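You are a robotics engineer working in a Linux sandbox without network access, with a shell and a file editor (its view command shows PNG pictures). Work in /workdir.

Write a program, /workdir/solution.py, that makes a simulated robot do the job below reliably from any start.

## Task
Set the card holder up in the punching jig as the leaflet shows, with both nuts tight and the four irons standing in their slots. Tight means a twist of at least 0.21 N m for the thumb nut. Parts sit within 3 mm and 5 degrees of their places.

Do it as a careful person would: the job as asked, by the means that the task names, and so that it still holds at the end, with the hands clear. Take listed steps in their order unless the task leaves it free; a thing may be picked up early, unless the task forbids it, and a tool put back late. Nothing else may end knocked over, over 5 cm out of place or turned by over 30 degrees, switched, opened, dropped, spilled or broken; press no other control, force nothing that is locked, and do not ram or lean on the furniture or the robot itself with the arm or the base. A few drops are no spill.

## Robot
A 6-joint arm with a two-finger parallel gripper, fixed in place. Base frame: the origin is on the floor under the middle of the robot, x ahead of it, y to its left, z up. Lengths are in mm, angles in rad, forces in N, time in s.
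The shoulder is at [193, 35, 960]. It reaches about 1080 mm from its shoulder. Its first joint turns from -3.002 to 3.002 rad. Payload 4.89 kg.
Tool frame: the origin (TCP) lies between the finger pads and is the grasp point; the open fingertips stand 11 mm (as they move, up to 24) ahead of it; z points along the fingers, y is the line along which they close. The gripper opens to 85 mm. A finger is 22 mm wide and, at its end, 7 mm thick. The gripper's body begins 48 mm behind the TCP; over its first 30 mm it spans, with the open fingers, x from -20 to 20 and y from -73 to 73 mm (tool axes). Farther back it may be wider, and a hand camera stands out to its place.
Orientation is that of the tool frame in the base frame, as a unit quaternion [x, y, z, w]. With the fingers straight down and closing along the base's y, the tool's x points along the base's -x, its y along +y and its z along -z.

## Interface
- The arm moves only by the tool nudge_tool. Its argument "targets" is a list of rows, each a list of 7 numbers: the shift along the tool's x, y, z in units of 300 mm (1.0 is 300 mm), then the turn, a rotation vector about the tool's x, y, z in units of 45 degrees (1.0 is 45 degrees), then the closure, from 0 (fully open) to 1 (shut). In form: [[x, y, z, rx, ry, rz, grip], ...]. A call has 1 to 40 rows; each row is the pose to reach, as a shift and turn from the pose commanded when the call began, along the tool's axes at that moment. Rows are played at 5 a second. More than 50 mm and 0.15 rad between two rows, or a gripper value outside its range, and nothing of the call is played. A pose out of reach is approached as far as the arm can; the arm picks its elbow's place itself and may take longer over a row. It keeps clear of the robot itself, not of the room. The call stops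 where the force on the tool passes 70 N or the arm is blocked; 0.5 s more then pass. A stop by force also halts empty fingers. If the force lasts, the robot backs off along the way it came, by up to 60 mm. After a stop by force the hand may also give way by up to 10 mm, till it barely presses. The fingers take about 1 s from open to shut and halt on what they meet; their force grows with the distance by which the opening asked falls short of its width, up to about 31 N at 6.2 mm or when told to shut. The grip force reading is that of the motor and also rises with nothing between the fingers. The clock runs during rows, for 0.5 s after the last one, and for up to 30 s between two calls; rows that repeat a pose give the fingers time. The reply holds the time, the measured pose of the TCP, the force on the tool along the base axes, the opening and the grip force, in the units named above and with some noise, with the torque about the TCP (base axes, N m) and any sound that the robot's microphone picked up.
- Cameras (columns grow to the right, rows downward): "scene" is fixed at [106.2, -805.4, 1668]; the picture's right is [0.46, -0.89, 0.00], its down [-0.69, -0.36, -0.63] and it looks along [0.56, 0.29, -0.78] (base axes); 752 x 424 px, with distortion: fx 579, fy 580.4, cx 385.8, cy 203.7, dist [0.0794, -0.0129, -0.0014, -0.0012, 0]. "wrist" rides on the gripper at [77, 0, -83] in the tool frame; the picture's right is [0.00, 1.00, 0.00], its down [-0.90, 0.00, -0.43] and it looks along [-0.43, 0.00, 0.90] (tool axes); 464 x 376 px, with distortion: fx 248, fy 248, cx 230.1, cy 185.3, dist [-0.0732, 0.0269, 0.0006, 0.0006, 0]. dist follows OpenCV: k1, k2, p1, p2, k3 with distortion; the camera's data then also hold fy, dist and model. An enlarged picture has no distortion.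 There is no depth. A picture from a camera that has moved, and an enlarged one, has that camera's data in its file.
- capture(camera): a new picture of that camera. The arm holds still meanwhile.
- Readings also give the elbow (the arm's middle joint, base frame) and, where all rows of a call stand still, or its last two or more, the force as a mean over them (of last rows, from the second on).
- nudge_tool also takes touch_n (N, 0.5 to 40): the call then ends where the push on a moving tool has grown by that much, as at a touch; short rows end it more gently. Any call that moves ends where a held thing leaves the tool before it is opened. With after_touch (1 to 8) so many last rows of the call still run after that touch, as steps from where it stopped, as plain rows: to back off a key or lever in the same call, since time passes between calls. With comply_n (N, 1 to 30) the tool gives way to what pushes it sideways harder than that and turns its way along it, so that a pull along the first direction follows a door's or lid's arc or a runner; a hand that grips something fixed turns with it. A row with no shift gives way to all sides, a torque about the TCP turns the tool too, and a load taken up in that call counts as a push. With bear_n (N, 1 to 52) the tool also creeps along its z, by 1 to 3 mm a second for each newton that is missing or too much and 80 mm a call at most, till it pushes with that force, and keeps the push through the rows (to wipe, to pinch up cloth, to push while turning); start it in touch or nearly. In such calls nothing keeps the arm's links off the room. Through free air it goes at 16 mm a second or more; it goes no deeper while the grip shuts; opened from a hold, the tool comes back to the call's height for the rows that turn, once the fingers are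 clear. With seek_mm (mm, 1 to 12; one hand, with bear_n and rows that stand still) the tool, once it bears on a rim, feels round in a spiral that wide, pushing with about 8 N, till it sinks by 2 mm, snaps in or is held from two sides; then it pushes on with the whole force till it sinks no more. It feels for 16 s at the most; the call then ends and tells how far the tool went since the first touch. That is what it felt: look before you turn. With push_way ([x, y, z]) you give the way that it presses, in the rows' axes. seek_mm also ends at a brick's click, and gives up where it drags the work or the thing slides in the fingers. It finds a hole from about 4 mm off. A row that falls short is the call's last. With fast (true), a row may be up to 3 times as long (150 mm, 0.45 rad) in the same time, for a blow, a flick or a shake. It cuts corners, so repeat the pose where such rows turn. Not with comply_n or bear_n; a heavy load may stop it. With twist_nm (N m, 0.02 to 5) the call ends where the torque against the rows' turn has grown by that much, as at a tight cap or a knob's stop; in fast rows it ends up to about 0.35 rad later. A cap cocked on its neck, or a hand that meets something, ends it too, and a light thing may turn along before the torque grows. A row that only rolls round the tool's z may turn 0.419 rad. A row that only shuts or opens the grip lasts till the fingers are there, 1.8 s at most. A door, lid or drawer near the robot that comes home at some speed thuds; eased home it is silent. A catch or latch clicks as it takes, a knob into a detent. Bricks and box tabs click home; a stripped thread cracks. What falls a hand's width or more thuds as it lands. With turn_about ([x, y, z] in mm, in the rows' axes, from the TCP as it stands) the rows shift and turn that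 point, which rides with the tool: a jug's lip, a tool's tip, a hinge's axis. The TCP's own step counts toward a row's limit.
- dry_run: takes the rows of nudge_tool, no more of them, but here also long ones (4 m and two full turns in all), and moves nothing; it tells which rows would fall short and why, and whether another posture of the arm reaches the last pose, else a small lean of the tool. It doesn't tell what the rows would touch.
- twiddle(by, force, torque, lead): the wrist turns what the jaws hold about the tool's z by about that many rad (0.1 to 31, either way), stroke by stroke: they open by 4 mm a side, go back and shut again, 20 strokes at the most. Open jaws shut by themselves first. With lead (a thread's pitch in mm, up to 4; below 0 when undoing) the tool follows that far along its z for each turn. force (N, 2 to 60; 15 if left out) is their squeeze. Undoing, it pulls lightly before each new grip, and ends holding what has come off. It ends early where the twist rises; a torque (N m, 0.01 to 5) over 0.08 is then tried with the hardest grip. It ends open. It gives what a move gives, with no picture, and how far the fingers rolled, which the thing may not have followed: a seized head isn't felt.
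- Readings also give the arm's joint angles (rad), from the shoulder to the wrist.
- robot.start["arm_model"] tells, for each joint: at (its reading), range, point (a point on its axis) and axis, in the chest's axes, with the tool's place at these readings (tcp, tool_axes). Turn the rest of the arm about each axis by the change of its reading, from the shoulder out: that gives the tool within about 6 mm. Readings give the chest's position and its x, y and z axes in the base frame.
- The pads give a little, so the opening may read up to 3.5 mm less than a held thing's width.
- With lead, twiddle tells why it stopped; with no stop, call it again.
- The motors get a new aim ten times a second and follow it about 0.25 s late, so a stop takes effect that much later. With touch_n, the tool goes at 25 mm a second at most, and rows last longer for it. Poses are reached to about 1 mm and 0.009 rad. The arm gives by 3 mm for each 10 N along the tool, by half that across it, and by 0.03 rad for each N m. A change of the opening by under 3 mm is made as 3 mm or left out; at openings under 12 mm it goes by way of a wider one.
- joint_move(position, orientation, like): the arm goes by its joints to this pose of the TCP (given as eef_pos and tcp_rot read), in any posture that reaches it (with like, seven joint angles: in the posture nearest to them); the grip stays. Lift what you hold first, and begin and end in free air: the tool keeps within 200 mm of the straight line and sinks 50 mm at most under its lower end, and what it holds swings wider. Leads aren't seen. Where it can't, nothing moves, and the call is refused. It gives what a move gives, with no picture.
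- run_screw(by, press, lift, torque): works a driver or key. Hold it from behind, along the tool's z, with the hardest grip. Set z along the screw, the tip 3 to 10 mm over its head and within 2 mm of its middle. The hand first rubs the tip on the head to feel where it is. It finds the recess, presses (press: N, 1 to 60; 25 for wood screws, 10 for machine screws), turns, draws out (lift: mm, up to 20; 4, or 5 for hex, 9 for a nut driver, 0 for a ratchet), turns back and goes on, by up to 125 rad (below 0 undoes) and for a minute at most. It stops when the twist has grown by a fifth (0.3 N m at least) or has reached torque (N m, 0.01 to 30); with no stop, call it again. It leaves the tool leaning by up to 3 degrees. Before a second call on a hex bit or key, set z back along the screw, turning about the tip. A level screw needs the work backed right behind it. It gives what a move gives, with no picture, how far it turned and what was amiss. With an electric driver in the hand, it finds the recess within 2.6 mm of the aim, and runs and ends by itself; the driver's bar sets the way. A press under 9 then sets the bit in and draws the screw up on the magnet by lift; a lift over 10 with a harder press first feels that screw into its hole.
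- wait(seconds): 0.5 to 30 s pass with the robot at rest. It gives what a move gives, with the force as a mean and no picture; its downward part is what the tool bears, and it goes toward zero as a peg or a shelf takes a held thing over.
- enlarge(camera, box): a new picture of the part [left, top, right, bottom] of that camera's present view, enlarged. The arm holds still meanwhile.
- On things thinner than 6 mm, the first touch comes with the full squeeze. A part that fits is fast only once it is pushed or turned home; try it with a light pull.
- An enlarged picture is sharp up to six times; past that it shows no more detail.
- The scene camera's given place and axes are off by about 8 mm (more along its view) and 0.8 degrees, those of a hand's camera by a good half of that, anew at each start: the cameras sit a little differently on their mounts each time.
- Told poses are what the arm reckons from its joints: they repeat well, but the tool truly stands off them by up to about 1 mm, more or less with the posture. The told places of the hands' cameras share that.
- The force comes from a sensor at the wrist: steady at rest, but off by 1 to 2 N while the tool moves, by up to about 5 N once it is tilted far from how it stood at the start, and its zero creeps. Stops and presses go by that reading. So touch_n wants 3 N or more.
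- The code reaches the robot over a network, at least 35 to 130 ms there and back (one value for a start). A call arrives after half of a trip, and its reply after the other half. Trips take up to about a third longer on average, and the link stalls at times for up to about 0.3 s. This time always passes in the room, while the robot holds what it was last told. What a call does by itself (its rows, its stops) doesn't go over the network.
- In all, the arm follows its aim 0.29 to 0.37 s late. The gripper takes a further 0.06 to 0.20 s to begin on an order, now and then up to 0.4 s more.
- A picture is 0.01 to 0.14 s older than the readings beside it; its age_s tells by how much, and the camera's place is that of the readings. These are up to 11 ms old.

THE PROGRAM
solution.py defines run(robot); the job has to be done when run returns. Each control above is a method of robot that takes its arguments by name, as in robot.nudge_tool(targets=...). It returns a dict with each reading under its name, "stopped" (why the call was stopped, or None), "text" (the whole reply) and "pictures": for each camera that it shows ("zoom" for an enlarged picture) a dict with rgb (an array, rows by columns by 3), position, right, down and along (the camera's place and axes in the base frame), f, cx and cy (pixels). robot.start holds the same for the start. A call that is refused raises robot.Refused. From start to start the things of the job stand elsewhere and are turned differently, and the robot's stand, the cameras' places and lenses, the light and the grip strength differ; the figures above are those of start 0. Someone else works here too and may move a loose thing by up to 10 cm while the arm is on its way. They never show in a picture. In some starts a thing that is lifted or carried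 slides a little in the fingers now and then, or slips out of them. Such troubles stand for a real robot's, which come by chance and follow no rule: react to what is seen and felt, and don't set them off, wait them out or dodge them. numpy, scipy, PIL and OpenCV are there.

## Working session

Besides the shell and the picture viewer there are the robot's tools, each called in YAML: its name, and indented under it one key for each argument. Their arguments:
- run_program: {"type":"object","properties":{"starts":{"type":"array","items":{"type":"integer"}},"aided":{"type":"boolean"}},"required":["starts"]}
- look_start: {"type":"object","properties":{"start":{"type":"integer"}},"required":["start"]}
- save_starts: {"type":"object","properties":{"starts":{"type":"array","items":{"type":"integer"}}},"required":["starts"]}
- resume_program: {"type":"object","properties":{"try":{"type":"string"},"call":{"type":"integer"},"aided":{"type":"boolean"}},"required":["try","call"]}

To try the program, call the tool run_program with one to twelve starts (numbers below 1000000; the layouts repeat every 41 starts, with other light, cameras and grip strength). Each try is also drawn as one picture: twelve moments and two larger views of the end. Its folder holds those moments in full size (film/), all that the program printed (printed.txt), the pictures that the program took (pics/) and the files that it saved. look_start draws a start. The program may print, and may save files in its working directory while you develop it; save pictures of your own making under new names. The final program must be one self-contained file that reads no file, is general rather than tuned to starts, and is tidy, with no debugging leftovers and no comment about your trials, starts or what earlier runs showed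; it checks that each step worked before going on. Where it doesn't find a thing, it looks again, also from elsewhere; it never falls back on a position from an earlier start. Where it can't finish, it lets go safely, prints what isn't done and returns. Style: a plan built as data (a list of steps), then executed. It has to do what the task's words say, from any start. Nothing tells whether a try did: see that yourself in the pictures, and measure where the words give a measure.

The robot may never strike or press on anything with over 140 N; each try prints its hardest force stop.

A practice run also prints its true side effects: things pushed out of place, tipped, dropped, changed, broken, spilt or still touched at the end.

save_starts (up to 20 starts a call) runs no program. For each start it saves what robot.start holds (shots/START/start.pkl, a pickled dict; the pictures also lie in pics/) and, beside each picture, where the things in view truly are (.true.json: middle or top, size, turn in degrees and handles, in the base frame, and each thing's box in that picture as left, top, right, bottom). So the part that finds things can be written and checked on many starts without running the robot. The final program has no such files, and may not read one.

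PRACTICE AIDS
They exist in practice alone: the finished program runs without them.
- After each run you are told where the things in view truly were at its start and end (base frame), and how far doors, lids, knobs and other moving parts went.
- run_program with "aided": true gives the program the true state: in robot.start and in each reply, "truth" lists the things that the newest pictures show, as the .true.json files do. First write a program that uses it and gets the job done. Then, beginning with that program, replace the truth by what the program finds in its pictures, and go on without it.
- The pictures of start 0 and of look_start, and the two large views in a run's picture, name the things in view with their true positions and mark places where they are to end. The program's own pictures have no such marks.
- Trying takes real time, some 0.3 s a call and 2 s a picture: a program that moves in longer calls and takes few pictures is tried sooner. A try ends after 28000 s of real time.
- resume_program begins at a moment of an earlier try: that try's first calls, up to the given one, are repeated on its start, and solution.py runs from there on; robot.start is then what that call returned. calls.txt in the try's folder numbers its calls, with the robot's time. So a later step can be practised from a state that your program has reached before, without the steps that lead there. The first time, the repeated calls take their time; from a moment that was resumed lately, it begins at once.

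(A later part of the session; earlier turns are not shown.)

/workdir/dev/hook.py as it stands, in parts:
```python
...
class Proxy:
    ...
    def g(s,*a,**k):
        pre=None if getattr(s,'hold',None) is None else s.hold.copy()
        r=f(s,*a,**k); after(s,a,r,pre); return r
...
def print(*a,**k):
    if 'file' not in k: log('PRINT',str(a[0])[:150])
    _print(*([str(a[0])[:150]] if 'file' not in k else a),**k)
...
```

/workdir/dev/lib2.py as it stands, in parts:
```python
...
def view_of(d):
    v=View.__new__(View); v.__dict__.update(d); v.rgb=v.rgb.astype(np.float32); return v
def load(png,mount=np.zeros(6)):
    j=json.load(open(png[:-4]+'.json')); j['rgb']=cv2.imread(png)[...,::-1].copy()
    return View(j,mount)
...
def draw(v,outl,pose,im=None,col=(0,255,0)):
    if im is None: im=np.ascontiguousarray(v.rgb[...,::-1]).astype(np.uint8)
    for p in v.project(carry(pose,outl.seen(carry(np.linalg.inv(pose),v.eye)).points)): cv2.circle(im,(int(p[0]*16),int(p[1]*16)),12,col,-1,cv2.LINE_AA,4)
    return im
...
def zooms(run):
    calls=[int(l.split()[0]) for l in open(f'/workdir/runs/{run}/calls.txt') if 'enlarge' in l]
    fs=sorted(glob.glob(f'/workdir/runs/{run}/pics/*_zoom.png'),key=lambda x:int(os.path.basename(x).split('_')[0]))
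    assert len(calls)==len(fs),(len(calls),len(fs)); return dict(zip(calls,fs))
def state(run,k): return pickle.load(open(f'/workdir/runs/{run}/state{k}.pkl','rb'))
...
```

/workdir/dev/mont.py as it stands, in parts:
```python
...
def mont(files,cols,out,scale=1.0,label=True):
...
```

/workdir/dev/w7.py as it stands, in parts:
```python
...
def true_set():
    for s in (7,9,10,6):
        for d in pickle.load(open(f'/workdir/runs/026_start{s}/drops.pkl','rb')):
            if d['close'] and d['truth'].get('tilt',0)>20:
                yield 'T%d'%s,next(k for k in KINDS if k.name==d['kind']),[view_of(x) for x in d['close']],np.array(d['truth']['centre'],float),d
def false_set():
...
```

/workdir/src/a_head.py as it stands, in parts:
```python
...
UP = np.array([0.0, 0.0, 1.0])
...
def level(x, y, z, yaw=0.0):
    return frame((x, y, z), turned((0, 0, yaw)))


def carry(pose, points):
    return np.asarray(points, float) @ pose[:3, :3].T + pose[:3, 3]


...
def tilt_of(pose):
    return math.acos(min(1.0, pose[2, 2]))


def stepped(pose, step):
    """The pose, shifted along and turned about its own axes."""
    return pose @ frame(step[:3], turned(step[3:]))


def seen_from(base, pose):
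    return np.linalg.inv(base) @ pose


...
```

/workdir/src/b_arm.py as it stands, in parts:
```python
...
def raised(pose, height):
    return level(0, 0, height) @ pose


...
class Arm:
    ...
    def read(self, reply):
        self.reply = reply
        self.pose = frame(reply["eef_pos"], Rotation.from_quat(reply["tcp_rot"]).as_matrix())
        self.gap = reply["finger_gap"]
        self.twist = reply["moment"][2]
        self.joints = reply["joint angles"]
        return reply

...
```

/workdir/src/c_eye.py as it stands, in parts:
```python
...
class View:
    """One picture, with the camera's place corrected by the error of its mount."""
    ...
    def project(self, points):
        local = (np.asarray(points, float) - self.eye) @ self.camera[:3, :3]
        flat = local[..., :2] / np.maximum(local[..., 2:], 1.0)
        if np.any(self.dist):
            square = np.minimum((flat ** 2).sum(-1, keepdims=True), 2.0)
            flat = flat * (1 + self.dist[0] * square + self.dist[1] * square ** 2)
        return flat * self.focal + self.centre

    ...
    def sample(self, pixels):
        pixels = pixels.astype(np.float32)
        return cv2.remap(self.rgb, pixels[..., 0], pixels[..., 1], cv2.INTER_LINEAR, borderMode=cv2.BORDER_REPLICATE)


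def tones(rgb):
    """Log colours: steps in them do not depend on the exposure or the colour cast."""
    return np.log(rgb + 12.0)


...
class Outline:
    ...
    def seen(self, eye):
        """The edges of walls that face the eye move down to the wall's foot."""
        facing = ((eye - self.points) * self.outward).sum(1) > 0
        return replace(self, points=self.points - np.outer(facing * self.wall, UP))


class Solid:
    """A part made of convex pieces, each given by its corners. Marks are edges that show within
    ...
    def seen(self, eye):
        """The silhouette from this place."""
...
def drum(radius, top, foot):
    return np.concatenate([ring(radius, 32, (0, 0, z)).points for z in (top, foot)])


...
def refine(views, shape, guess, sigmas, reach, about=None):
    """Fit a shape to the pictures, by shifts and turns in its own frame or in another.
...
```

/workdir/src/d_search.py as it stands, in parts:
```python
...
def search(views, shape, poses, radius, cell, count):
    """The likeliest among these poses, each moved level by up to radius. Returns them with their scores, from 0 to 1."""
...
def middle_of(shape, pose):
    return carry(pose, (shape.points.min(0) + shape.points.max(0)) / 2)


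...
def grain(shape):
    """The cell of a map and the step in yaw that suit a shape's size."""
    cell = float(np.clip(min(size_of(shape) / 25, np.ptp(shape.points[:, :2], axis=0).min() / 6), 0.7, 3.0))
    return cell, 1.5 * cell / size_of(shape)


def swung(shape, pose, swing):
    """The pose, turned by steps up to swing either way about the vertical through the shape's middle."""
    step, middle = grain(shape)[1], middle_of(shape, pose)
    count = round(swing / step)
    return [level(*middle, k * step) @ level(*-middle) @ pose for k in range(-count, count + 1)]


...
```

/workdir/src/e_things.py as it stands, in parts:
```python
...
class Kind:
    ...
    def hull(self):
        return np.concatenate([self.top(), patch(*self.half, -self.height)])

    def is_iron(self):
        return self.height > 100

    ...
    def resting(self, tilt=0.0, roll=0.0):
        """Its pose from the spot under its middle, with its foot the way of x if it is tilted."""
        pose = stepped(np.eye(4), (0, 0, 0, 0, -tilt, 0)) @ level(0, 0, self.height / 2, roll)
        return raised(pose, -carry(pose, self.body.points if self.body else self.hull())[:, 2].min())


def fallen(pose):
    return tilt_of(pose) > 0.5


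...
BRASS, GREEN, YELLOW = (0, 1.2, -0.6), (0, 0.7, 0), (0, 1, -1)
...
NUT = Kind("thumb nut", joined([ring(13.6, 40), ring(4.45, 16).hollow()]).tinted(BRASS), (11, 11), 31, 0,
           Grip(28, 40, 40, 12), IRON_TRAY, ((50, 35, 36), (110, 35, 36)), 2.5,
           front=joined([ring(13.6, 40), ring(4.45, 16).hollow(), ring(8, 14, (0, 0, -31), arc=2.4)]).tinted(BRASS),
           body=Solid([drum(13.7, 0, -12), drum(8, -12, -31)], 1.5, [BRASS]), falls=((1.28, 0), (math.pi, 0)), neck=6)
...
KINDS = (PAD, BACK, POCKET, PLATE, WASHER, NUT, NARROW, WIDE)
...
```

View /workdir/tmp/m.png

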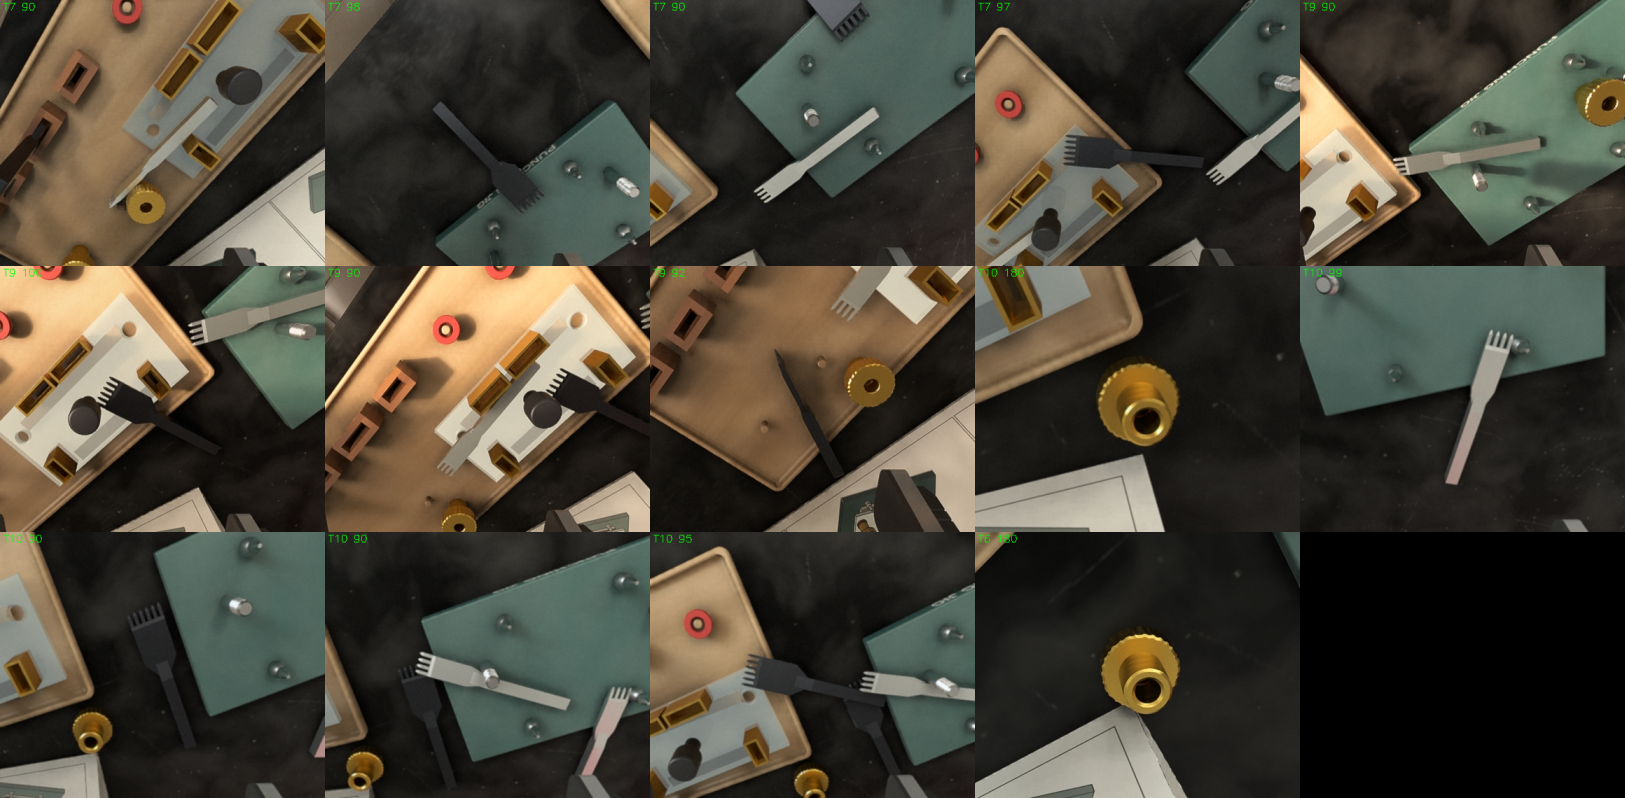

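View /workdir/tmp/m2.png

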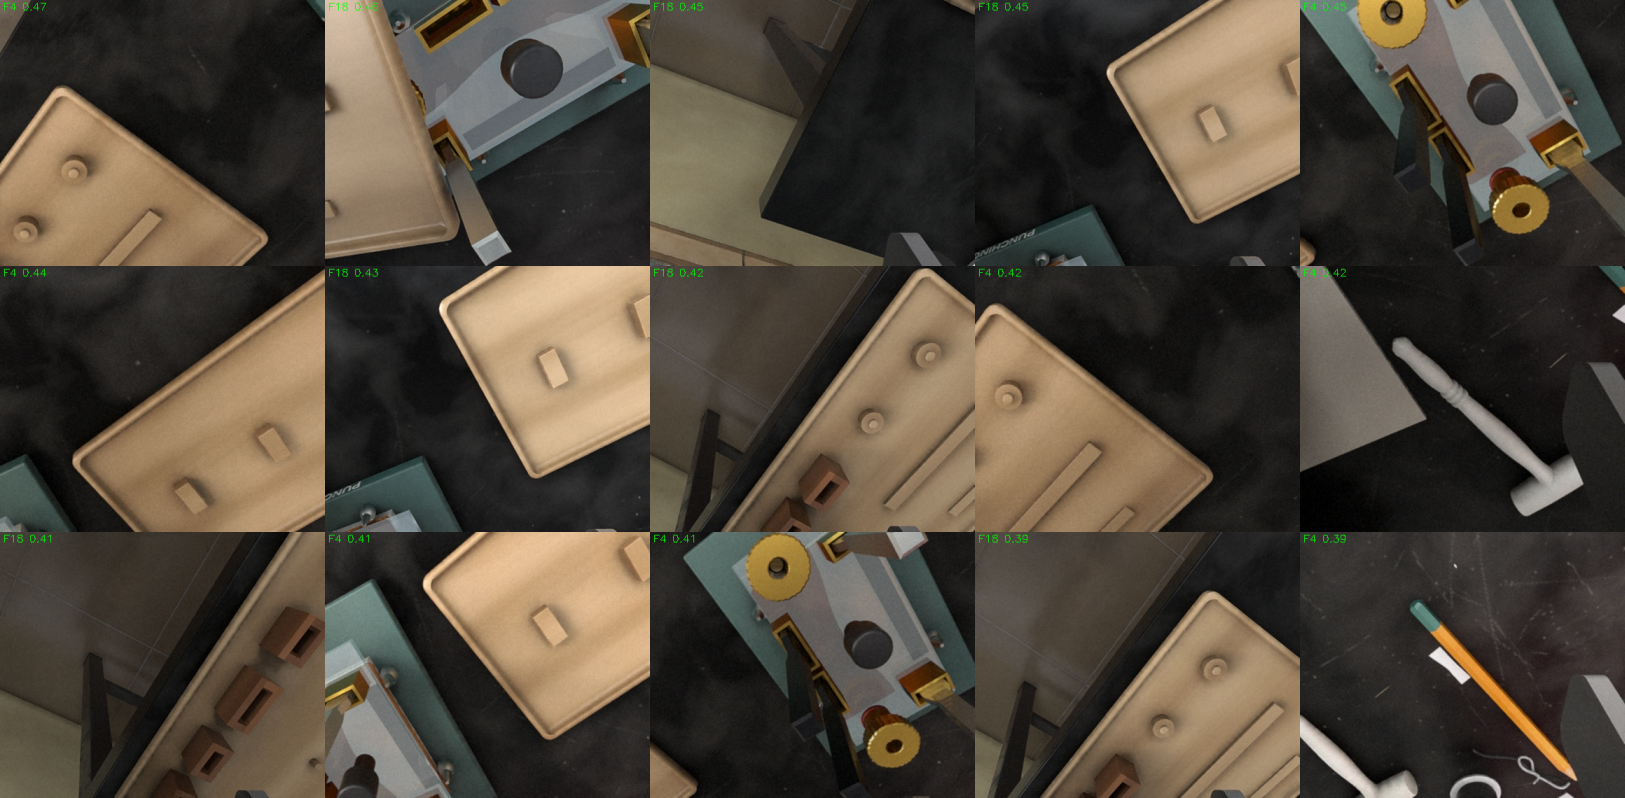

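```bash
cd /workdir && cat > dev/w8.py <<'E'
__name__='x'; exec(open('/workdir/dev/w7.py').read())
def fit(views,kind,lead):
    shape=kind.shape(lead); cell=grain(shape)[0]
    floor = carry(lead, kind.hull())[:, 2].min() - 750
    rolls = (0, math.pi / 2) if kind.is_iron() and fallen(lead) else (0,)
    poses = [pose for roll in rolls for pose in swung(shape, lead @ level(0, 0, 0, roll), 0.15)]
    leads = [search(views, shape, [raised(pose, rise - floor) for pose in poses], 20, cell, 1)[0] for rise in range(-3, 45, 3)]
    fits = []
    for pose, score in sorted(leads, key=lambda lead: -lead[1])[:3]:
        about = level(*middle_of(shape, pose), math.atan2(pose[1, 2], pose[0, 2]))
        tips = (0.01, 0.15) if fallen(pose) else (0.15, 0.15)
        fits += [refine(views, shape, pose, (4, 4, 4, *tips, 0.06), reach * cell, about)+(score,) for reach in (2.5, 5)]
    return max(fits, key=lambda fit: fit[1])
R=[]
for n,k,V,c,d in [*true_set(),*false_set()]:
    if not k.is_iron(): continue
    t0=time.time()
    P=[p for f in k.falls for p in swung(k.body,level(*c[:2],c[2]-5)@k.resting(*f),math.pi)]
    lead,s0=search(V[:1],k.body,P,12 if n[0]=='T' else 20,grain(k.body)[0],1)[0]
    p,sh,sc=fit(V,k,lead)
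    R.append((n,KINDS.index(k),p,sh,sc,s0,c))
    if n[0]=='T' or sh>.38: print(n,k.name[:4],'lead %.2f score %.2f share %.2f final %.2f'%(s0,sc,sh,search(V,k.body,[p],1,1.0,1)[0][1]),'tilt %.0f roll %.2f'%(math.degrees(tilt_of(p)),p[2,0]),np.round(middle_of(k.body,p)-c,1),d['truth']['tilt'] if n[0]=='T' else '','%.1fs'%(time.time()-t0),flush=True)
pickle.dump(R,open('tmp/w8.pkl','wb'))
E
time python3 dev/w8.py
```

```text
T7 narr lead 0.83 score 0.85 share 0.48 final 0.84 tilt 90 roll 1.00 [-0.9 -0.8  0.5] 90 2.6s
T7 wide lead 0.91 score 0.91 share 0.53 final 0.89 tilt 92 roll -0.01 [-0.6  0.1  4.8] 98 2.8s
T7 narr lead 0.95 score 0.96 share 0.60 final 0.96 tilt 90 roll 0.01 [ 0.3 -0.3 -0.8] 90 2.7s
T7 wide lead 0.91 score 0.91 share 0.62 final 0.90 tilt 99 roll 0.02 [ 0.  -0.5 -1.5] 97 2.4s
T9 narr lead 0.86 score 0.88 share 0.50 final 0.86 tilt 84 roll -0.00 [ 1.4 -0.4 -4.2] 90 2.5s
T9 wide lead 0.89 score 0.89 share 0.53 final 0.88 tilt 99 roll -0.03 [-0.2 -0.1  0.7] 100 2.6s
T9 narr lead 0.85 score 0.83 share 0.50 final 0.74 tilt 99 roll -0.01 [-15.   18.2 -13.6] 90 2.6s
T9 wide lead 0.90 score 0.91 share 0.78 final 0.92 tilt 93 roll 1.00 [-0.2 -0.   1. ] 92 2.5s
T10 narr lead 0.91 score 0.90 share 0.75 final 0.95 tilt 100 roll -0.00 [-1.5 -0.7  0.2] 99 2.5s
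T10 wide lead 0.90 score 0.89 share 0.64 final 0.91 tilt 90 roll 0.04 [-1.1 -1.   0.4] 90 2.7s
T10 narr lead 0.92 score 0.92 share 0.58 final 0.92 tilt 90 roll -0.01 [-1.3 -1.6 -0.3] 90 2.4s
T10 wide lead 0.88 score 0.88 share 0.40 final 0.87 tilt 96 roll 0.01 [-1.5 -0.8  0.8] 95 2.3s
F18 wide lead 0.76 score 0.76 share 0.52 final 0.70 tilt 85 roll 1.00 [ -9.5   0.9 -17.4]  2.8s
F18 wide lead 0.76 score 0.81 share 0.41 final 0.69 tilt 87 roll 1.00 [ 25.6   1.2 -10.3]  2.8s
F18 wide lead 0.73 score 0.82 share 0.40 final 0.74 tilt 80 roll 0.99 [ 31.3  24.  -18. ]  2.8s
F18 wide lead 0.74 score 0.60 share 0.40 final 0.53 tilt 95 roll 1.00 [  5.1 -14.7  -9.9]  2.9s
F18 wide lead 0.77 score 0.84 share 0.45 final 0.79 tilt 95 roll 1.00 [ 13.8 -30.   -4.7]  2.8s
F18 wide lead 0.85 score 0.82 share 0.46 final 0.83 tilt 86 roll 1.00 [ 17.7   8.3 -11.9]  2.7s
F18 wide lead 0.85 score 0.81 share 0.39 final 0.62 tilt 83 roll 0.99 [ 7.1 14.2 16.5]  2.6s
F4 wide lead 0.77 score 0.76 share 0.39 final 0.72 tilt 84 roll 0.99 [ 8.8 -4.8 -1.3]  2.8s
F4 wide lead 0.76 score 0.77 share 0.40 final 0.68 tilt 85 roll 1.00 [ 10.4  -3.1 -17.1]  2.8s
F4 wide lead 0.86 score 0.80 share 0.45 final 0.73 tilt 91 roll 1.00 [-4.2 -6.5 37.5]  2.8s
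F4 wide lead 0.85 score 0.83 share 0.47 final 0.82 tilt 85 roll 1.00 [ -1.1   2.9 -13.4]  2.7s
F4 wide lead 0.89 score 0.82 share 0.43 final 0.78 tilt 77 roll 0.97 [11.9 -2.3 36.5]  2.7s
F4 wide lead 0.93 score 0.93 share 0.41 final 0.89 tilt 91 roll 1.00 [ 15.5   0.1 -17.6]  3.0s
F4 wide lead 0.94 score 0.91 share 0.41 final 0.90 tilt 92 roll 1.00 [ 9.3 -2.1 -6.8]  3.0s
F4 wide lead 0.77 score 0.82 share 0.40 final 0.81 tilt 94 roll 1.00 [  3.7 -10.6  -4.9]  2.5s
real	2m44.560s
user	2m40.586s
sys	0m1.889s
```

```bash
cd /workdir && cat > dev/w9.py <<'E'
__name__='x'; exec(open('/workdir/dev/w7.py').read())
R=pickle.load(open('tmp/w8.pkl','rb')); S=[x for x in [*true_set(),*false_set()] if x[1].is_iron()]
ims=[]; out=[]
for (n,k,V,c,d),(_,_,p,sh,sc,s0,_) in zip(S,R):
    sec=[];U=[];CH=[]
    for v in V:
        o=k.body.seen(carry(np.linalg.inv(p),v.eye)); g=View.__new__(View); g.__dict__.update(v.__dict__); g.rgb=cv2.GaussianBlur(v.rgb,(0,0),1.0)
        i,ou=[tones(g.sample(v.project(carry(p,o.points+s*o.outward))[None])[0]) for s in (-1.3,1.6)]
        ax=tones(g.sample(v.project(carry(p,[(0,0,-z) for z in range(4,92,2)]))[None])[0]); body=np.median(ax,0)
        U.append(np.median(np.abs(ax-body).max(1))); CH.append(body[0]-body[2])
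        con=np.abs(i-ou).max(1); z=o.points[:,2]
        side=np.sign(o.outward@np.cross(UP,carry(np.linalg.inv(p),v.eye)))
        end=np.abs(o.outward[:,2])>.6
        parts=[(z>-56)&~end&(side==s) for s in(-1,1)]+[(z<-62)&~end&(side==s) for s in (-1,1)]+[end&(z>-3)]
        sec.append([np.median(con[m]) if m.any() else 0 for m in parts])
    sec=np.mean(sec,0)
    out.append((n,sec.min(),np.mean(U),np.mean(CH),sh,sc))
    if n[0]=='T' or (sc>.78 and sh>.3): print(n,k.name[:4],'share %.2f score %.2f'%(sh,sc),sec.round(2),'min %.2f spread %.2f chroma %.2f'%out[-1][1:4])
    if n[0]=='T': ims.append(cv2.resize(draw(V[0],k.body,p),None,fx=1,fy=1))
mont(ims,4,'tmp/m.png',0.9)
E
time python3 dev/w9.py
```

```text
T7 narr share 0.48 score 0.85 [0.38 0.34 0.22 0.91 0.5 ] min 0.22 spread 0.04 chroma 0.08
T7 wide share 0.53 score 0.91 [0.42 1.04 0.42 0.38 0.5 ] min 0.38 spread 0.11 chroma -0.04
T7 narr share 0.60 score 0.96 [0.45 1.12 1.73 1.94 0.8 ] min 0.45 spread 0.04 chroma 0.06
T7 wide share 0.62 score 0.91 [0.18 0.81 0.67 0.89 0.52] min 0.18 spread 0.06 chroma -0.03
T9 narr share 0.50 score 0.88 [0.05 0.46 0.44 0.54 0.93] min 0.05 spread 0.07 chroma 0.18
T9 wide share 0.53 score 0.89 [0.28 0.64 1.34 1.51 0.53] min 0.28 spread 0.03 chroma 0.13
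T9 narr share 0.50 score 0.83 [0.65 0.89 0.68 0.13 0.04] min 0.04 spread 0.30 chroma 1.07
T9 wide share 0.78 score 0.91 [0.43 0.9  0.4  0.94 0.58] min 0.40 spread 0.06 chroma 0.13
T10 narr share 0.75 score 0.90 [1.47 1.22 1.36 0.76 1.29] min 0.76 spread 0.03 chroma 0.13
T10 wide share 0.64 score 0.89 [0.62 0.69 0.98 0.44 0.15] min 0.15 spread 0.04 chroma -0.01
T10 narr share 0.58 score 0.92 [0.16 0.89 0.74 0.87 0.75] min 0.16 spread 0.04 chroma 0.07
T10 wide share 0.40 score 0.88 [0.24 0.39 1.07 0.73 0.69] min 0.24 spread 0.07 chroma -0.02
F18 wide share 0.33 score 0.82 [0.98 0.33 1.2  0.36 0.13] min 0.13 spread 0.36 chroma 0.37
F18 wide share 0.34 score 0.83 [1.87 0.13 1.49 0.19 0.04] min 0.04 spread 0.08 chroma 0.37
F18 wide share 0.37 score 0.82 [1.79 0.15 1.5  0.2  0.04] min 0.04 spread 0.08 chroma 0.37
F18 wide share 0.31 score 0.83 [0.98 0.18 0.74 0.4  0.07] min 0.07 spread 0.14 chroma 0.39
F18 wide share 0.36 score 0.83 [0.4  1.19 0.6  0.26 0.86] min 0.26 spread 0.05 chroma -0.17
F18 wide share 0.35 score 0.86 [1.8  0.12 1.75 0.22 1.75] min 0.12 spread 0.08 chroma 0.38
F18 wide share 0.36 score 0.79 [0.36 0.31 0.31 0.22 0.1 ] min 0.10 spread 0.10 chroma 0.16
F18 wide share 0.37 score 0.82 [1.05 0.32 0.81 0.28 0.07] min 0.07 spread 0.04 chroma 0.35
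F18 wide share 0.41 score 0.81 [0.07 0.51 0.18 0.51 0.12] min 0.07 spread 0.15 chroma 0.29
F18 wide share 0.40 score 0.82 [0.98 0.11 0.77 0.33 0.04] min 0.04 spread 0.18 chroma 0.39
F18 wide share 0.35 score 0.84 [0.14 0.66 0.29 0.67 0.06] min 0.06 spread 0.17 chroma 0.29
F18 wide share 0.30 score 0.85 [1.82 0.1  1.78 0.19 1.78] min 0.10 spread 0.08 chroma 0.37
F18 wide share 0.45 score 0.84 [1.76 0.13 1.68 0.18 1.49] min 0.13 spread 0.08 chroma 0.37
F18 wide share 0.31 score 0.81 [1.74 0.16 1.7  0.19 0.35] min 0.16 spread 0.08 chroma 0.43
F18 wide share 0.46 score 0.82 [1.72 0.16 1.67 0.19 0.16] min 0.16 spread 0.09 chroma 0.43
F18 wide share 0.39 score 0.81 [0.8  0.48 0.39 0.26 0.45] min 0.26 spread 0.07 chroma -0.17
F4 wide share 0.30 score 0.82 [0.22 0.96 0.3  0.77 0.06] min 0.06 spread 0.04 chroma 0.43
F4 wide share 0.32 score 0.84 [0.11 1.75 0.22 1.5  0.06] min 0.06 spread 0.11 chroma 0.44
F4 wide share 0.45 score 0.80 [0.47 1.05 0.5  0.09 0.59] min 0.09 spread 0.34 chroma 0.53
F4 wide share 0.47 score 0.83 [1.59 0.11 1.53 0.18 0.41] min 0.11 spread 0.08 chroma 0.52
F4 wide share 0.43 score 0.82 [0.38 1.07 0.56 0.56 0.63] min 0.38 spread 0.34 chroma 0.44
F4 wide share 0.41 score 0.93 [1.06 0.83 1.22 0.83 0.6 ] min 0.60 spread 0.09 chroma 1.19
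F4 wide share 0.33 score 0.91 [0.74 1.01 0.81 0.23 0.9 ] min 0.23 spread 0.05 chroma 1.38
F4 wide share 0.41 score 0.91 [1.61 1.56 1.33 1.22 1.4 ] min 1.22 spread 0.03 chroma 0.09
F4 wide share 0.40 score 0.82 [0.14 1.8  0.25 1.34 1.63] min 0.14 spread 0.05 chroma 0.49
F4 wide share 0.35 score 0.82 [0.25 0.88 0.35 0.3  1.2 ] min 0.25 spread 0.54 chroma 0.47
real	0m2.946s
user	0m2.646s
sys	0m0.265s
```

View /workdir/tmp/m.png

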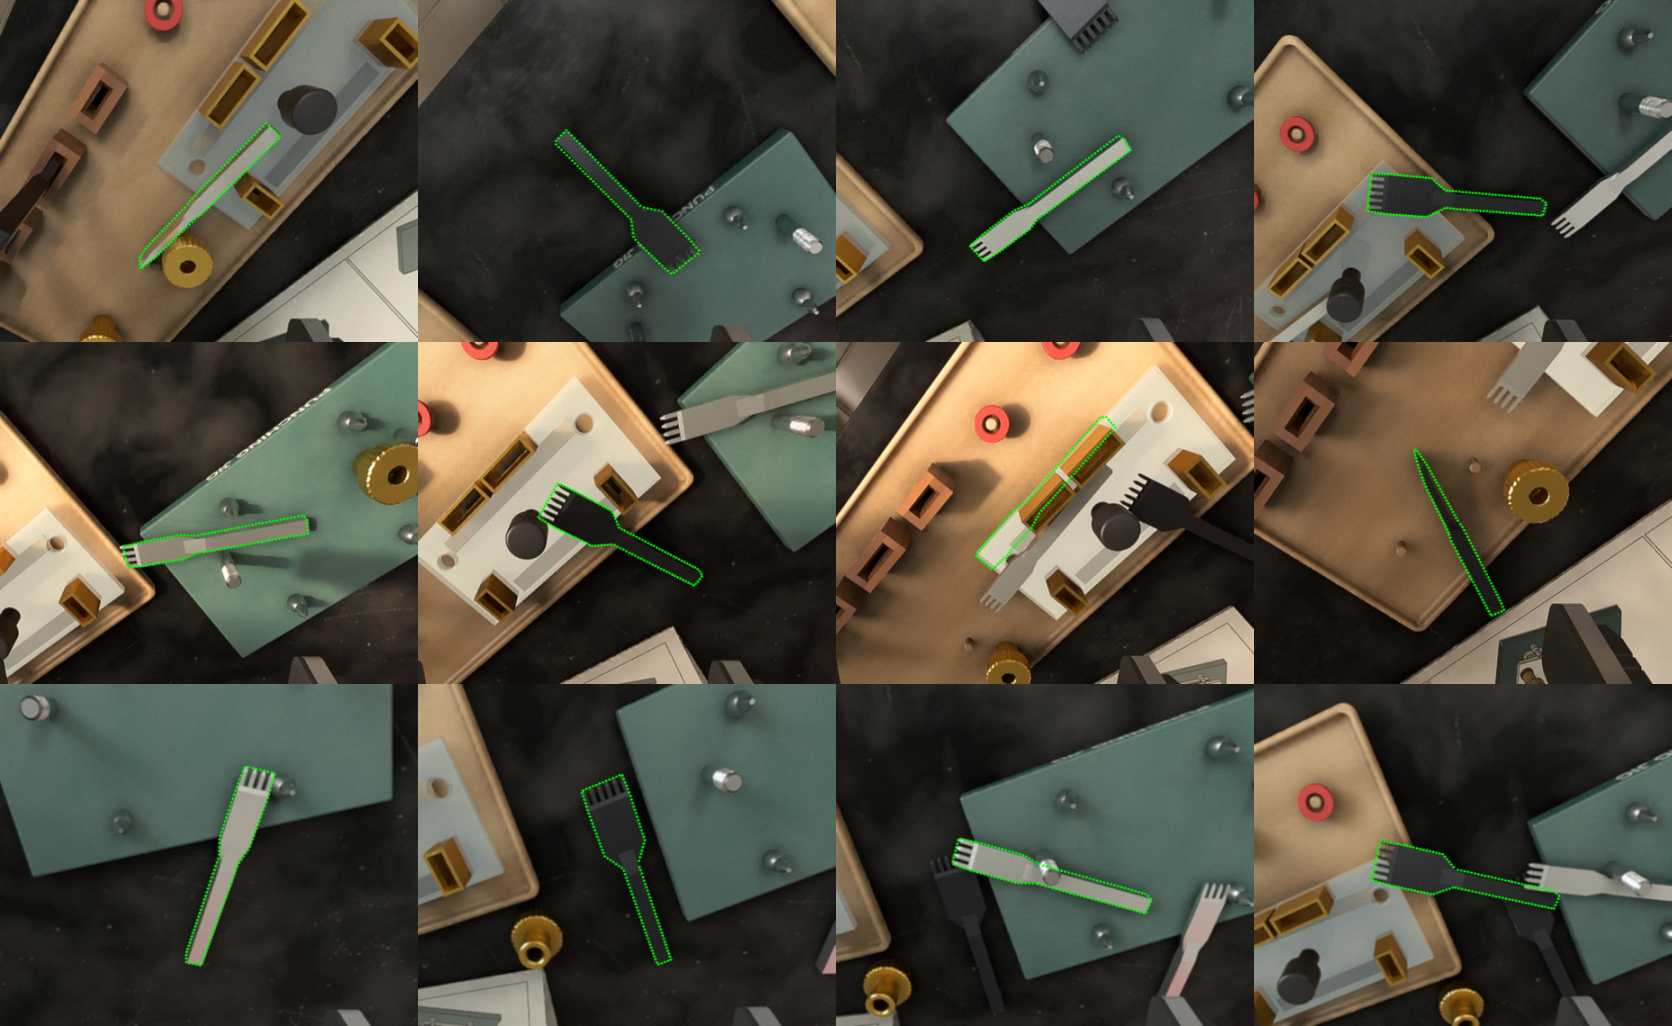

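```bash
cd /workdir && sed -n '/STEP 7 /,$p' runs/027_start14/log.txt | cut -c1-170 | head -30; cat > dev/w10.py <<'E'
__name__='x'; exec(open('/workdir/dev/w7.py').read())
for n,kind,V,c,d in true_set():
    if not kind.is_iron(): continue
    found=[]
    for t in d['tiles']:
        v=view_of(t); ray=v.camera[:3,:3]@np.r_[(np.array(v.rgb.shape[1::-1])/2-v.centre)/v.focal,1]; corner=v.eye+ray*(762-v.eye[2])/ray[2]; corner[2]=750
        for fall in kind.falls:
            pose=level(*corner)@raised(kind.resting(*fall),8)
            for p,sc in search([v],kind.body,swung(kind.body,pose,math.pi),75,grain(kind.body)[0],3):
                body=np.median(tones(v.sample(v.project(carry(p,[(0,0,-z) for z in range(4,92,4)]))[None])[0]),0)
                found.append((sc-.5*max(0,body[0]-body[2]-.15),sc,np.linalg.norm(middle_of(kind.body,p)[:2]-c[:2])))
    print(n,kind.name[:4],' '.join('%s%.2f/%.2f'%('*' if e<15 else '',m,s) for m,s,e in sorted(found,reverse=True)[:8]))
E
python3 dev/w10.py
```

```text
179  291s STEP 7 start the left thumb nut (real 241s)
179  291s  grasp unease 2.1 lean 0.12 wrist 1.0
185  299s  found [717.5 -640.0 787.2 y-92.0 t0.0] 0.85 T[ 0.5 -1.  -1.2] y-0 t0
192  313s    STOP nudge_tool stopped in row 5: the held thing left the tool; the commanded pose is  [758.6, -540.4, 858.6]
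192  313s PRINT start the left thumb nut: the arm stopped: stopped in row 5: the held thing left the tool; the commanded pose is now the measured one
200  321s  leads 750,-606,t73
206  329s  study [764.8 -608.8 775.2 y168.4 t73.3] -> [765.0 -609.2 776.7 y166.4 t73.0] 0.40 T[ 0.4 -0.5 -2.2] y-78 t58
212  333s  leads
218  338s  leads
224  344s  leads
230  349s  leads 751,-606,t73 714,-699,t0 720,-706,t180 754,-607,t73 615,-713,t73
235  356s  study [614.3 -727.8 775.2 y85.9 t73.3] -> [614.3 -727.8 775.2 y85.9 t73.3] 0.00 T[100.6  12.   -0.8] y2 t0
241  362s  leads 750,-606,t73
247  372s  study [717.5 -640.0 787.2 y-92.0 t0.0] -> [717.5 -640.0 787.2 y-92.0 t0.0] 0.00 T[33.5 34.  -8.2] y-0 t58
253  380s  study [800.5 -316.9 827.5 y-110.2 t0.0] -> [800.5 -316.9 827.5 y-110.2 t0.0] 0.00 T[ -49.5 -289.1  -48.5] y18 t58
253  380s PRINT start the left thumb nut: the thumb nut is not to be found
260  386s  leads 751,-606,t73
265  393s  study [765.8 -607.9 775.2 y171.9 t73.3] -> [766.2 -610.1 773.9 y167.3 t73.5] 0.40 T[-0.7  0.9  0.5] y-79 t58
271  398s  leads
277  403s  leads
283  408s  leads
289  413s  leads 750,-605,t73 714,-699,t0 720,-706,t180 754,-606,t73 724,-715,t73
295  422s  study [718.4 -701.7 775.2 y-68.8 t73.3] -> [718.4 -701.7 775.2 y-68.8 t73.3] 0.00 T[-7.8 14.5 -0.8] y-23 t0
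301  427s  leads 750,-606,t73 758,-608,t180
306  436s  study [757.7 -607.5 758.7 y180.0 t180.0] -> [757.7 -607.5 758.7 y180.0 t180.0] 0.00 T[-6.7  1.5 -4.2] y88 t58
313  444s  study [717.5 -640.0 787.2 y-92.0 t0.0] -> [717.5 -640.0 787.2 y-92.0 t0.0] 0.00 T[33.5 34.  -8.2] y-0 t58
319  452s  study [800.5 -316.9 827.5 y-110.2 t0.0] -> [800.5 -316.9 827.5 y-110.2 t0.0] 0.00 T[ -49.5 -289.1  -48.5] y18 t58
319  452s PRINT start the left thumb nut: the thumb nut is not to be found
327  460s  leads 751,-606,t73
332  467s  study [765.8 -607.9 775.2 y171.9 t73.3] -> [766.3 -610.2 773.5 y167.2 t73.5] 0.34 T[-0.8  1.   0.9] y-79 t58
T7 narr 0.90/0.90 0.81/0.81 0.80/0.80 0.77/0.92 0.75/0.91 0.74/0.90 0.71/0.90 0.71/0.85
T7 wide *0.91/0.91 *0.90/0.90 0.75/0.75 0.74/0.74 *0.70/0.70 0.68/0.68 0.66/0.66 0.66/0.66
T7 narr *0.98/0.98 *0.97/0.97 *0.93/0.93 *0.91/0.91 0.81/0.81 0.80/0.80 0.79/0.79 0.76/0.76
T7 wide 0.95/0.95 *0.92/0.92 *0.90/0.90 *0.90/0.90 0.85/0.85 0.85/0.85 *0.82/0.82 0.75/0.75
T9 narr *0.94/0.95 0.87/0.90 *0.86/0.87 0.86/0.90 0.84/0.89 0.81/0.84 0.80/0.82 0.80/0.83
T9 wide 0.86/0.87 *0.85/0.85 0.85/0.90 0.84/0.85 0.83/0.84 0.82/0.92 0.77/0.78 0.76/0.77
T9 narr 0.92/0.93 0.91/0.92 0.89/0.90 0.87/0.88 0.83/0.83 0.77/0.84 0.77/0.84 0.74/0.77
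T9 wide 0.90/0.90 0.87/0.89 0.86/0.86 0.83/0.85 0.80/0.81 0.78/0.79 0.70/0.92 0.68/0.73
T10 narr *0.86/0.87 *0.86/0.86 *0.83/0.83 *0.80/0.80 0.78/0.81 0.77/0.77 0.75/0.75 0.74/0.87
T10 wide *0.87/0.87 0.84/0.84 0.81/0.83 0.77/0.79 0.77/0.79 0.75/0.75 0.75/0.75 0.74/0.77
T10 narr *0.93/0.93 *0.93/0.93 0.90/0.90 0.88/0.88 *0.87/0.87 *0.86/0.86 0.77/0.77 0.74/0.74
T10 wide *0.89/0.89 0.86/0.86 *0.86/0.86 0.85/0.86 0.85/0.85 0.85/0.85 0.84/0.84 0.83/0.85
```

```bash
cd /workdir && cat > dev/w11.py <<'E'
__name__='x'; exec(open('/workdir/dev/w7.py').read())
run='027_start14'; Z=zooms(run); m=state(run,1)['mount']
S=[([load(Z[k],m) for k in sorted(k for k in Z if k<=c)[-2:]],level(750,-606,750,math.radians(168))@NUT.resting(1.28,0)) for c in (206,265)]
S+=[(V,level(*c[:2],750)@NUT.resting(math.pi,0)) for n,k,V,c,d in true_set() if k is NUT]
ims=[]
for tints in ([BRASS],[YELLOW],[BRASS,YELLOW],[(1,0,-1)],[(.5,.5,-1)]):
  shape=Solid([drum(13.7, 0, -12), drum(8, -12, -31)], 1.5, tints); cell=grain(shape)[0]; out=[]
  for V,lead in S:
    about=level(*middle_of(shape,lead),math.atan2(lead[1,2],lead[0,2]))
    poses=[p for tip in (-.25,0,.25) for p in swung(shape,stepped(about,(0,0,0,0,tip,0))@seen_from(about,lead),.15)]
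    L=[search(V,shape,[raised(p,r) for p in poses],20,cell,1)[0] for r in range(-3,20,3)]
    F=[]
    for pose,sc in sorted(L,key=lambda l:-l[1])[:3]:
        about=level(*middle_of(shape,pose),math.atan2(pose[1,2],pose[0,2]))
        F+=[refine(V,shape,pose,(4,4,4,.01,.15,.06),r*cell,about)+(sc,) for r in (2.5,5)]
    p,sh,sc=max(F,key=lambda f:f[1]); out.append('%.2f/%.2f t%.0f %s'%(sh,sc,math.degrees(tilt_of(p)),middle_of(shape,p).round()))
    if tints==[YELLOW]: ims+=[draw(v,shape,p) for v in V]
  print(tints,*out)
mont(ims,4,'tmp/m.png',0.9)
E
python3 dev/w11.py
```

```text
[(0, 1.2, -0.6)] 0.78/0.85 t59 [ 751. -607.  770.] 0.79/0.84 t59 [ 751. -607.  770.] 0.77/0.95 t179 [ 702. -176.  765.] 0.72/0.90 t179 [ 667. -370.  764.]
[(0, 1, -1)] 0.80/0.83 t59 [ 751. -607.  770.] 0.83/0.85 t59 [ 751. -607.  770.] 0.81/0.92 t179 [ 702. -176.  765.] 0.80/0.90 t179 [ 667. -370.  764.]
[(0, 1.2, -0.6), (0, 1, -1)] 0.78/0.88 t59 [ 751. -607.  770.] 0.80/0.90 t59 [ 751. -607.  770.] 0.81/0.95 t179 [ 702. -176.  765.] 0.79/0.93 t179 [ 667. -370.  764.]
[(1, 0, -1)] 0.80/0.88 t59 [ 751. -607.  770.] 0.82/0.87 t59 [ 751. -607.  770.] 0.81/0.94 t179 [ 702. -175.  765.] 0.79/0.93 t179 [ 667. -370.  765.]
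[(0.5, 0.5, -1)] 0.81/0.87 t59 [ 751. -607.  770.] 0.83/0.85 t59 [ 751. -607.  770.] 0.84/0.94 t179 [ 702. -175.  765.] 0.79/0.92 t179 [ 667. -370.  764.]
```

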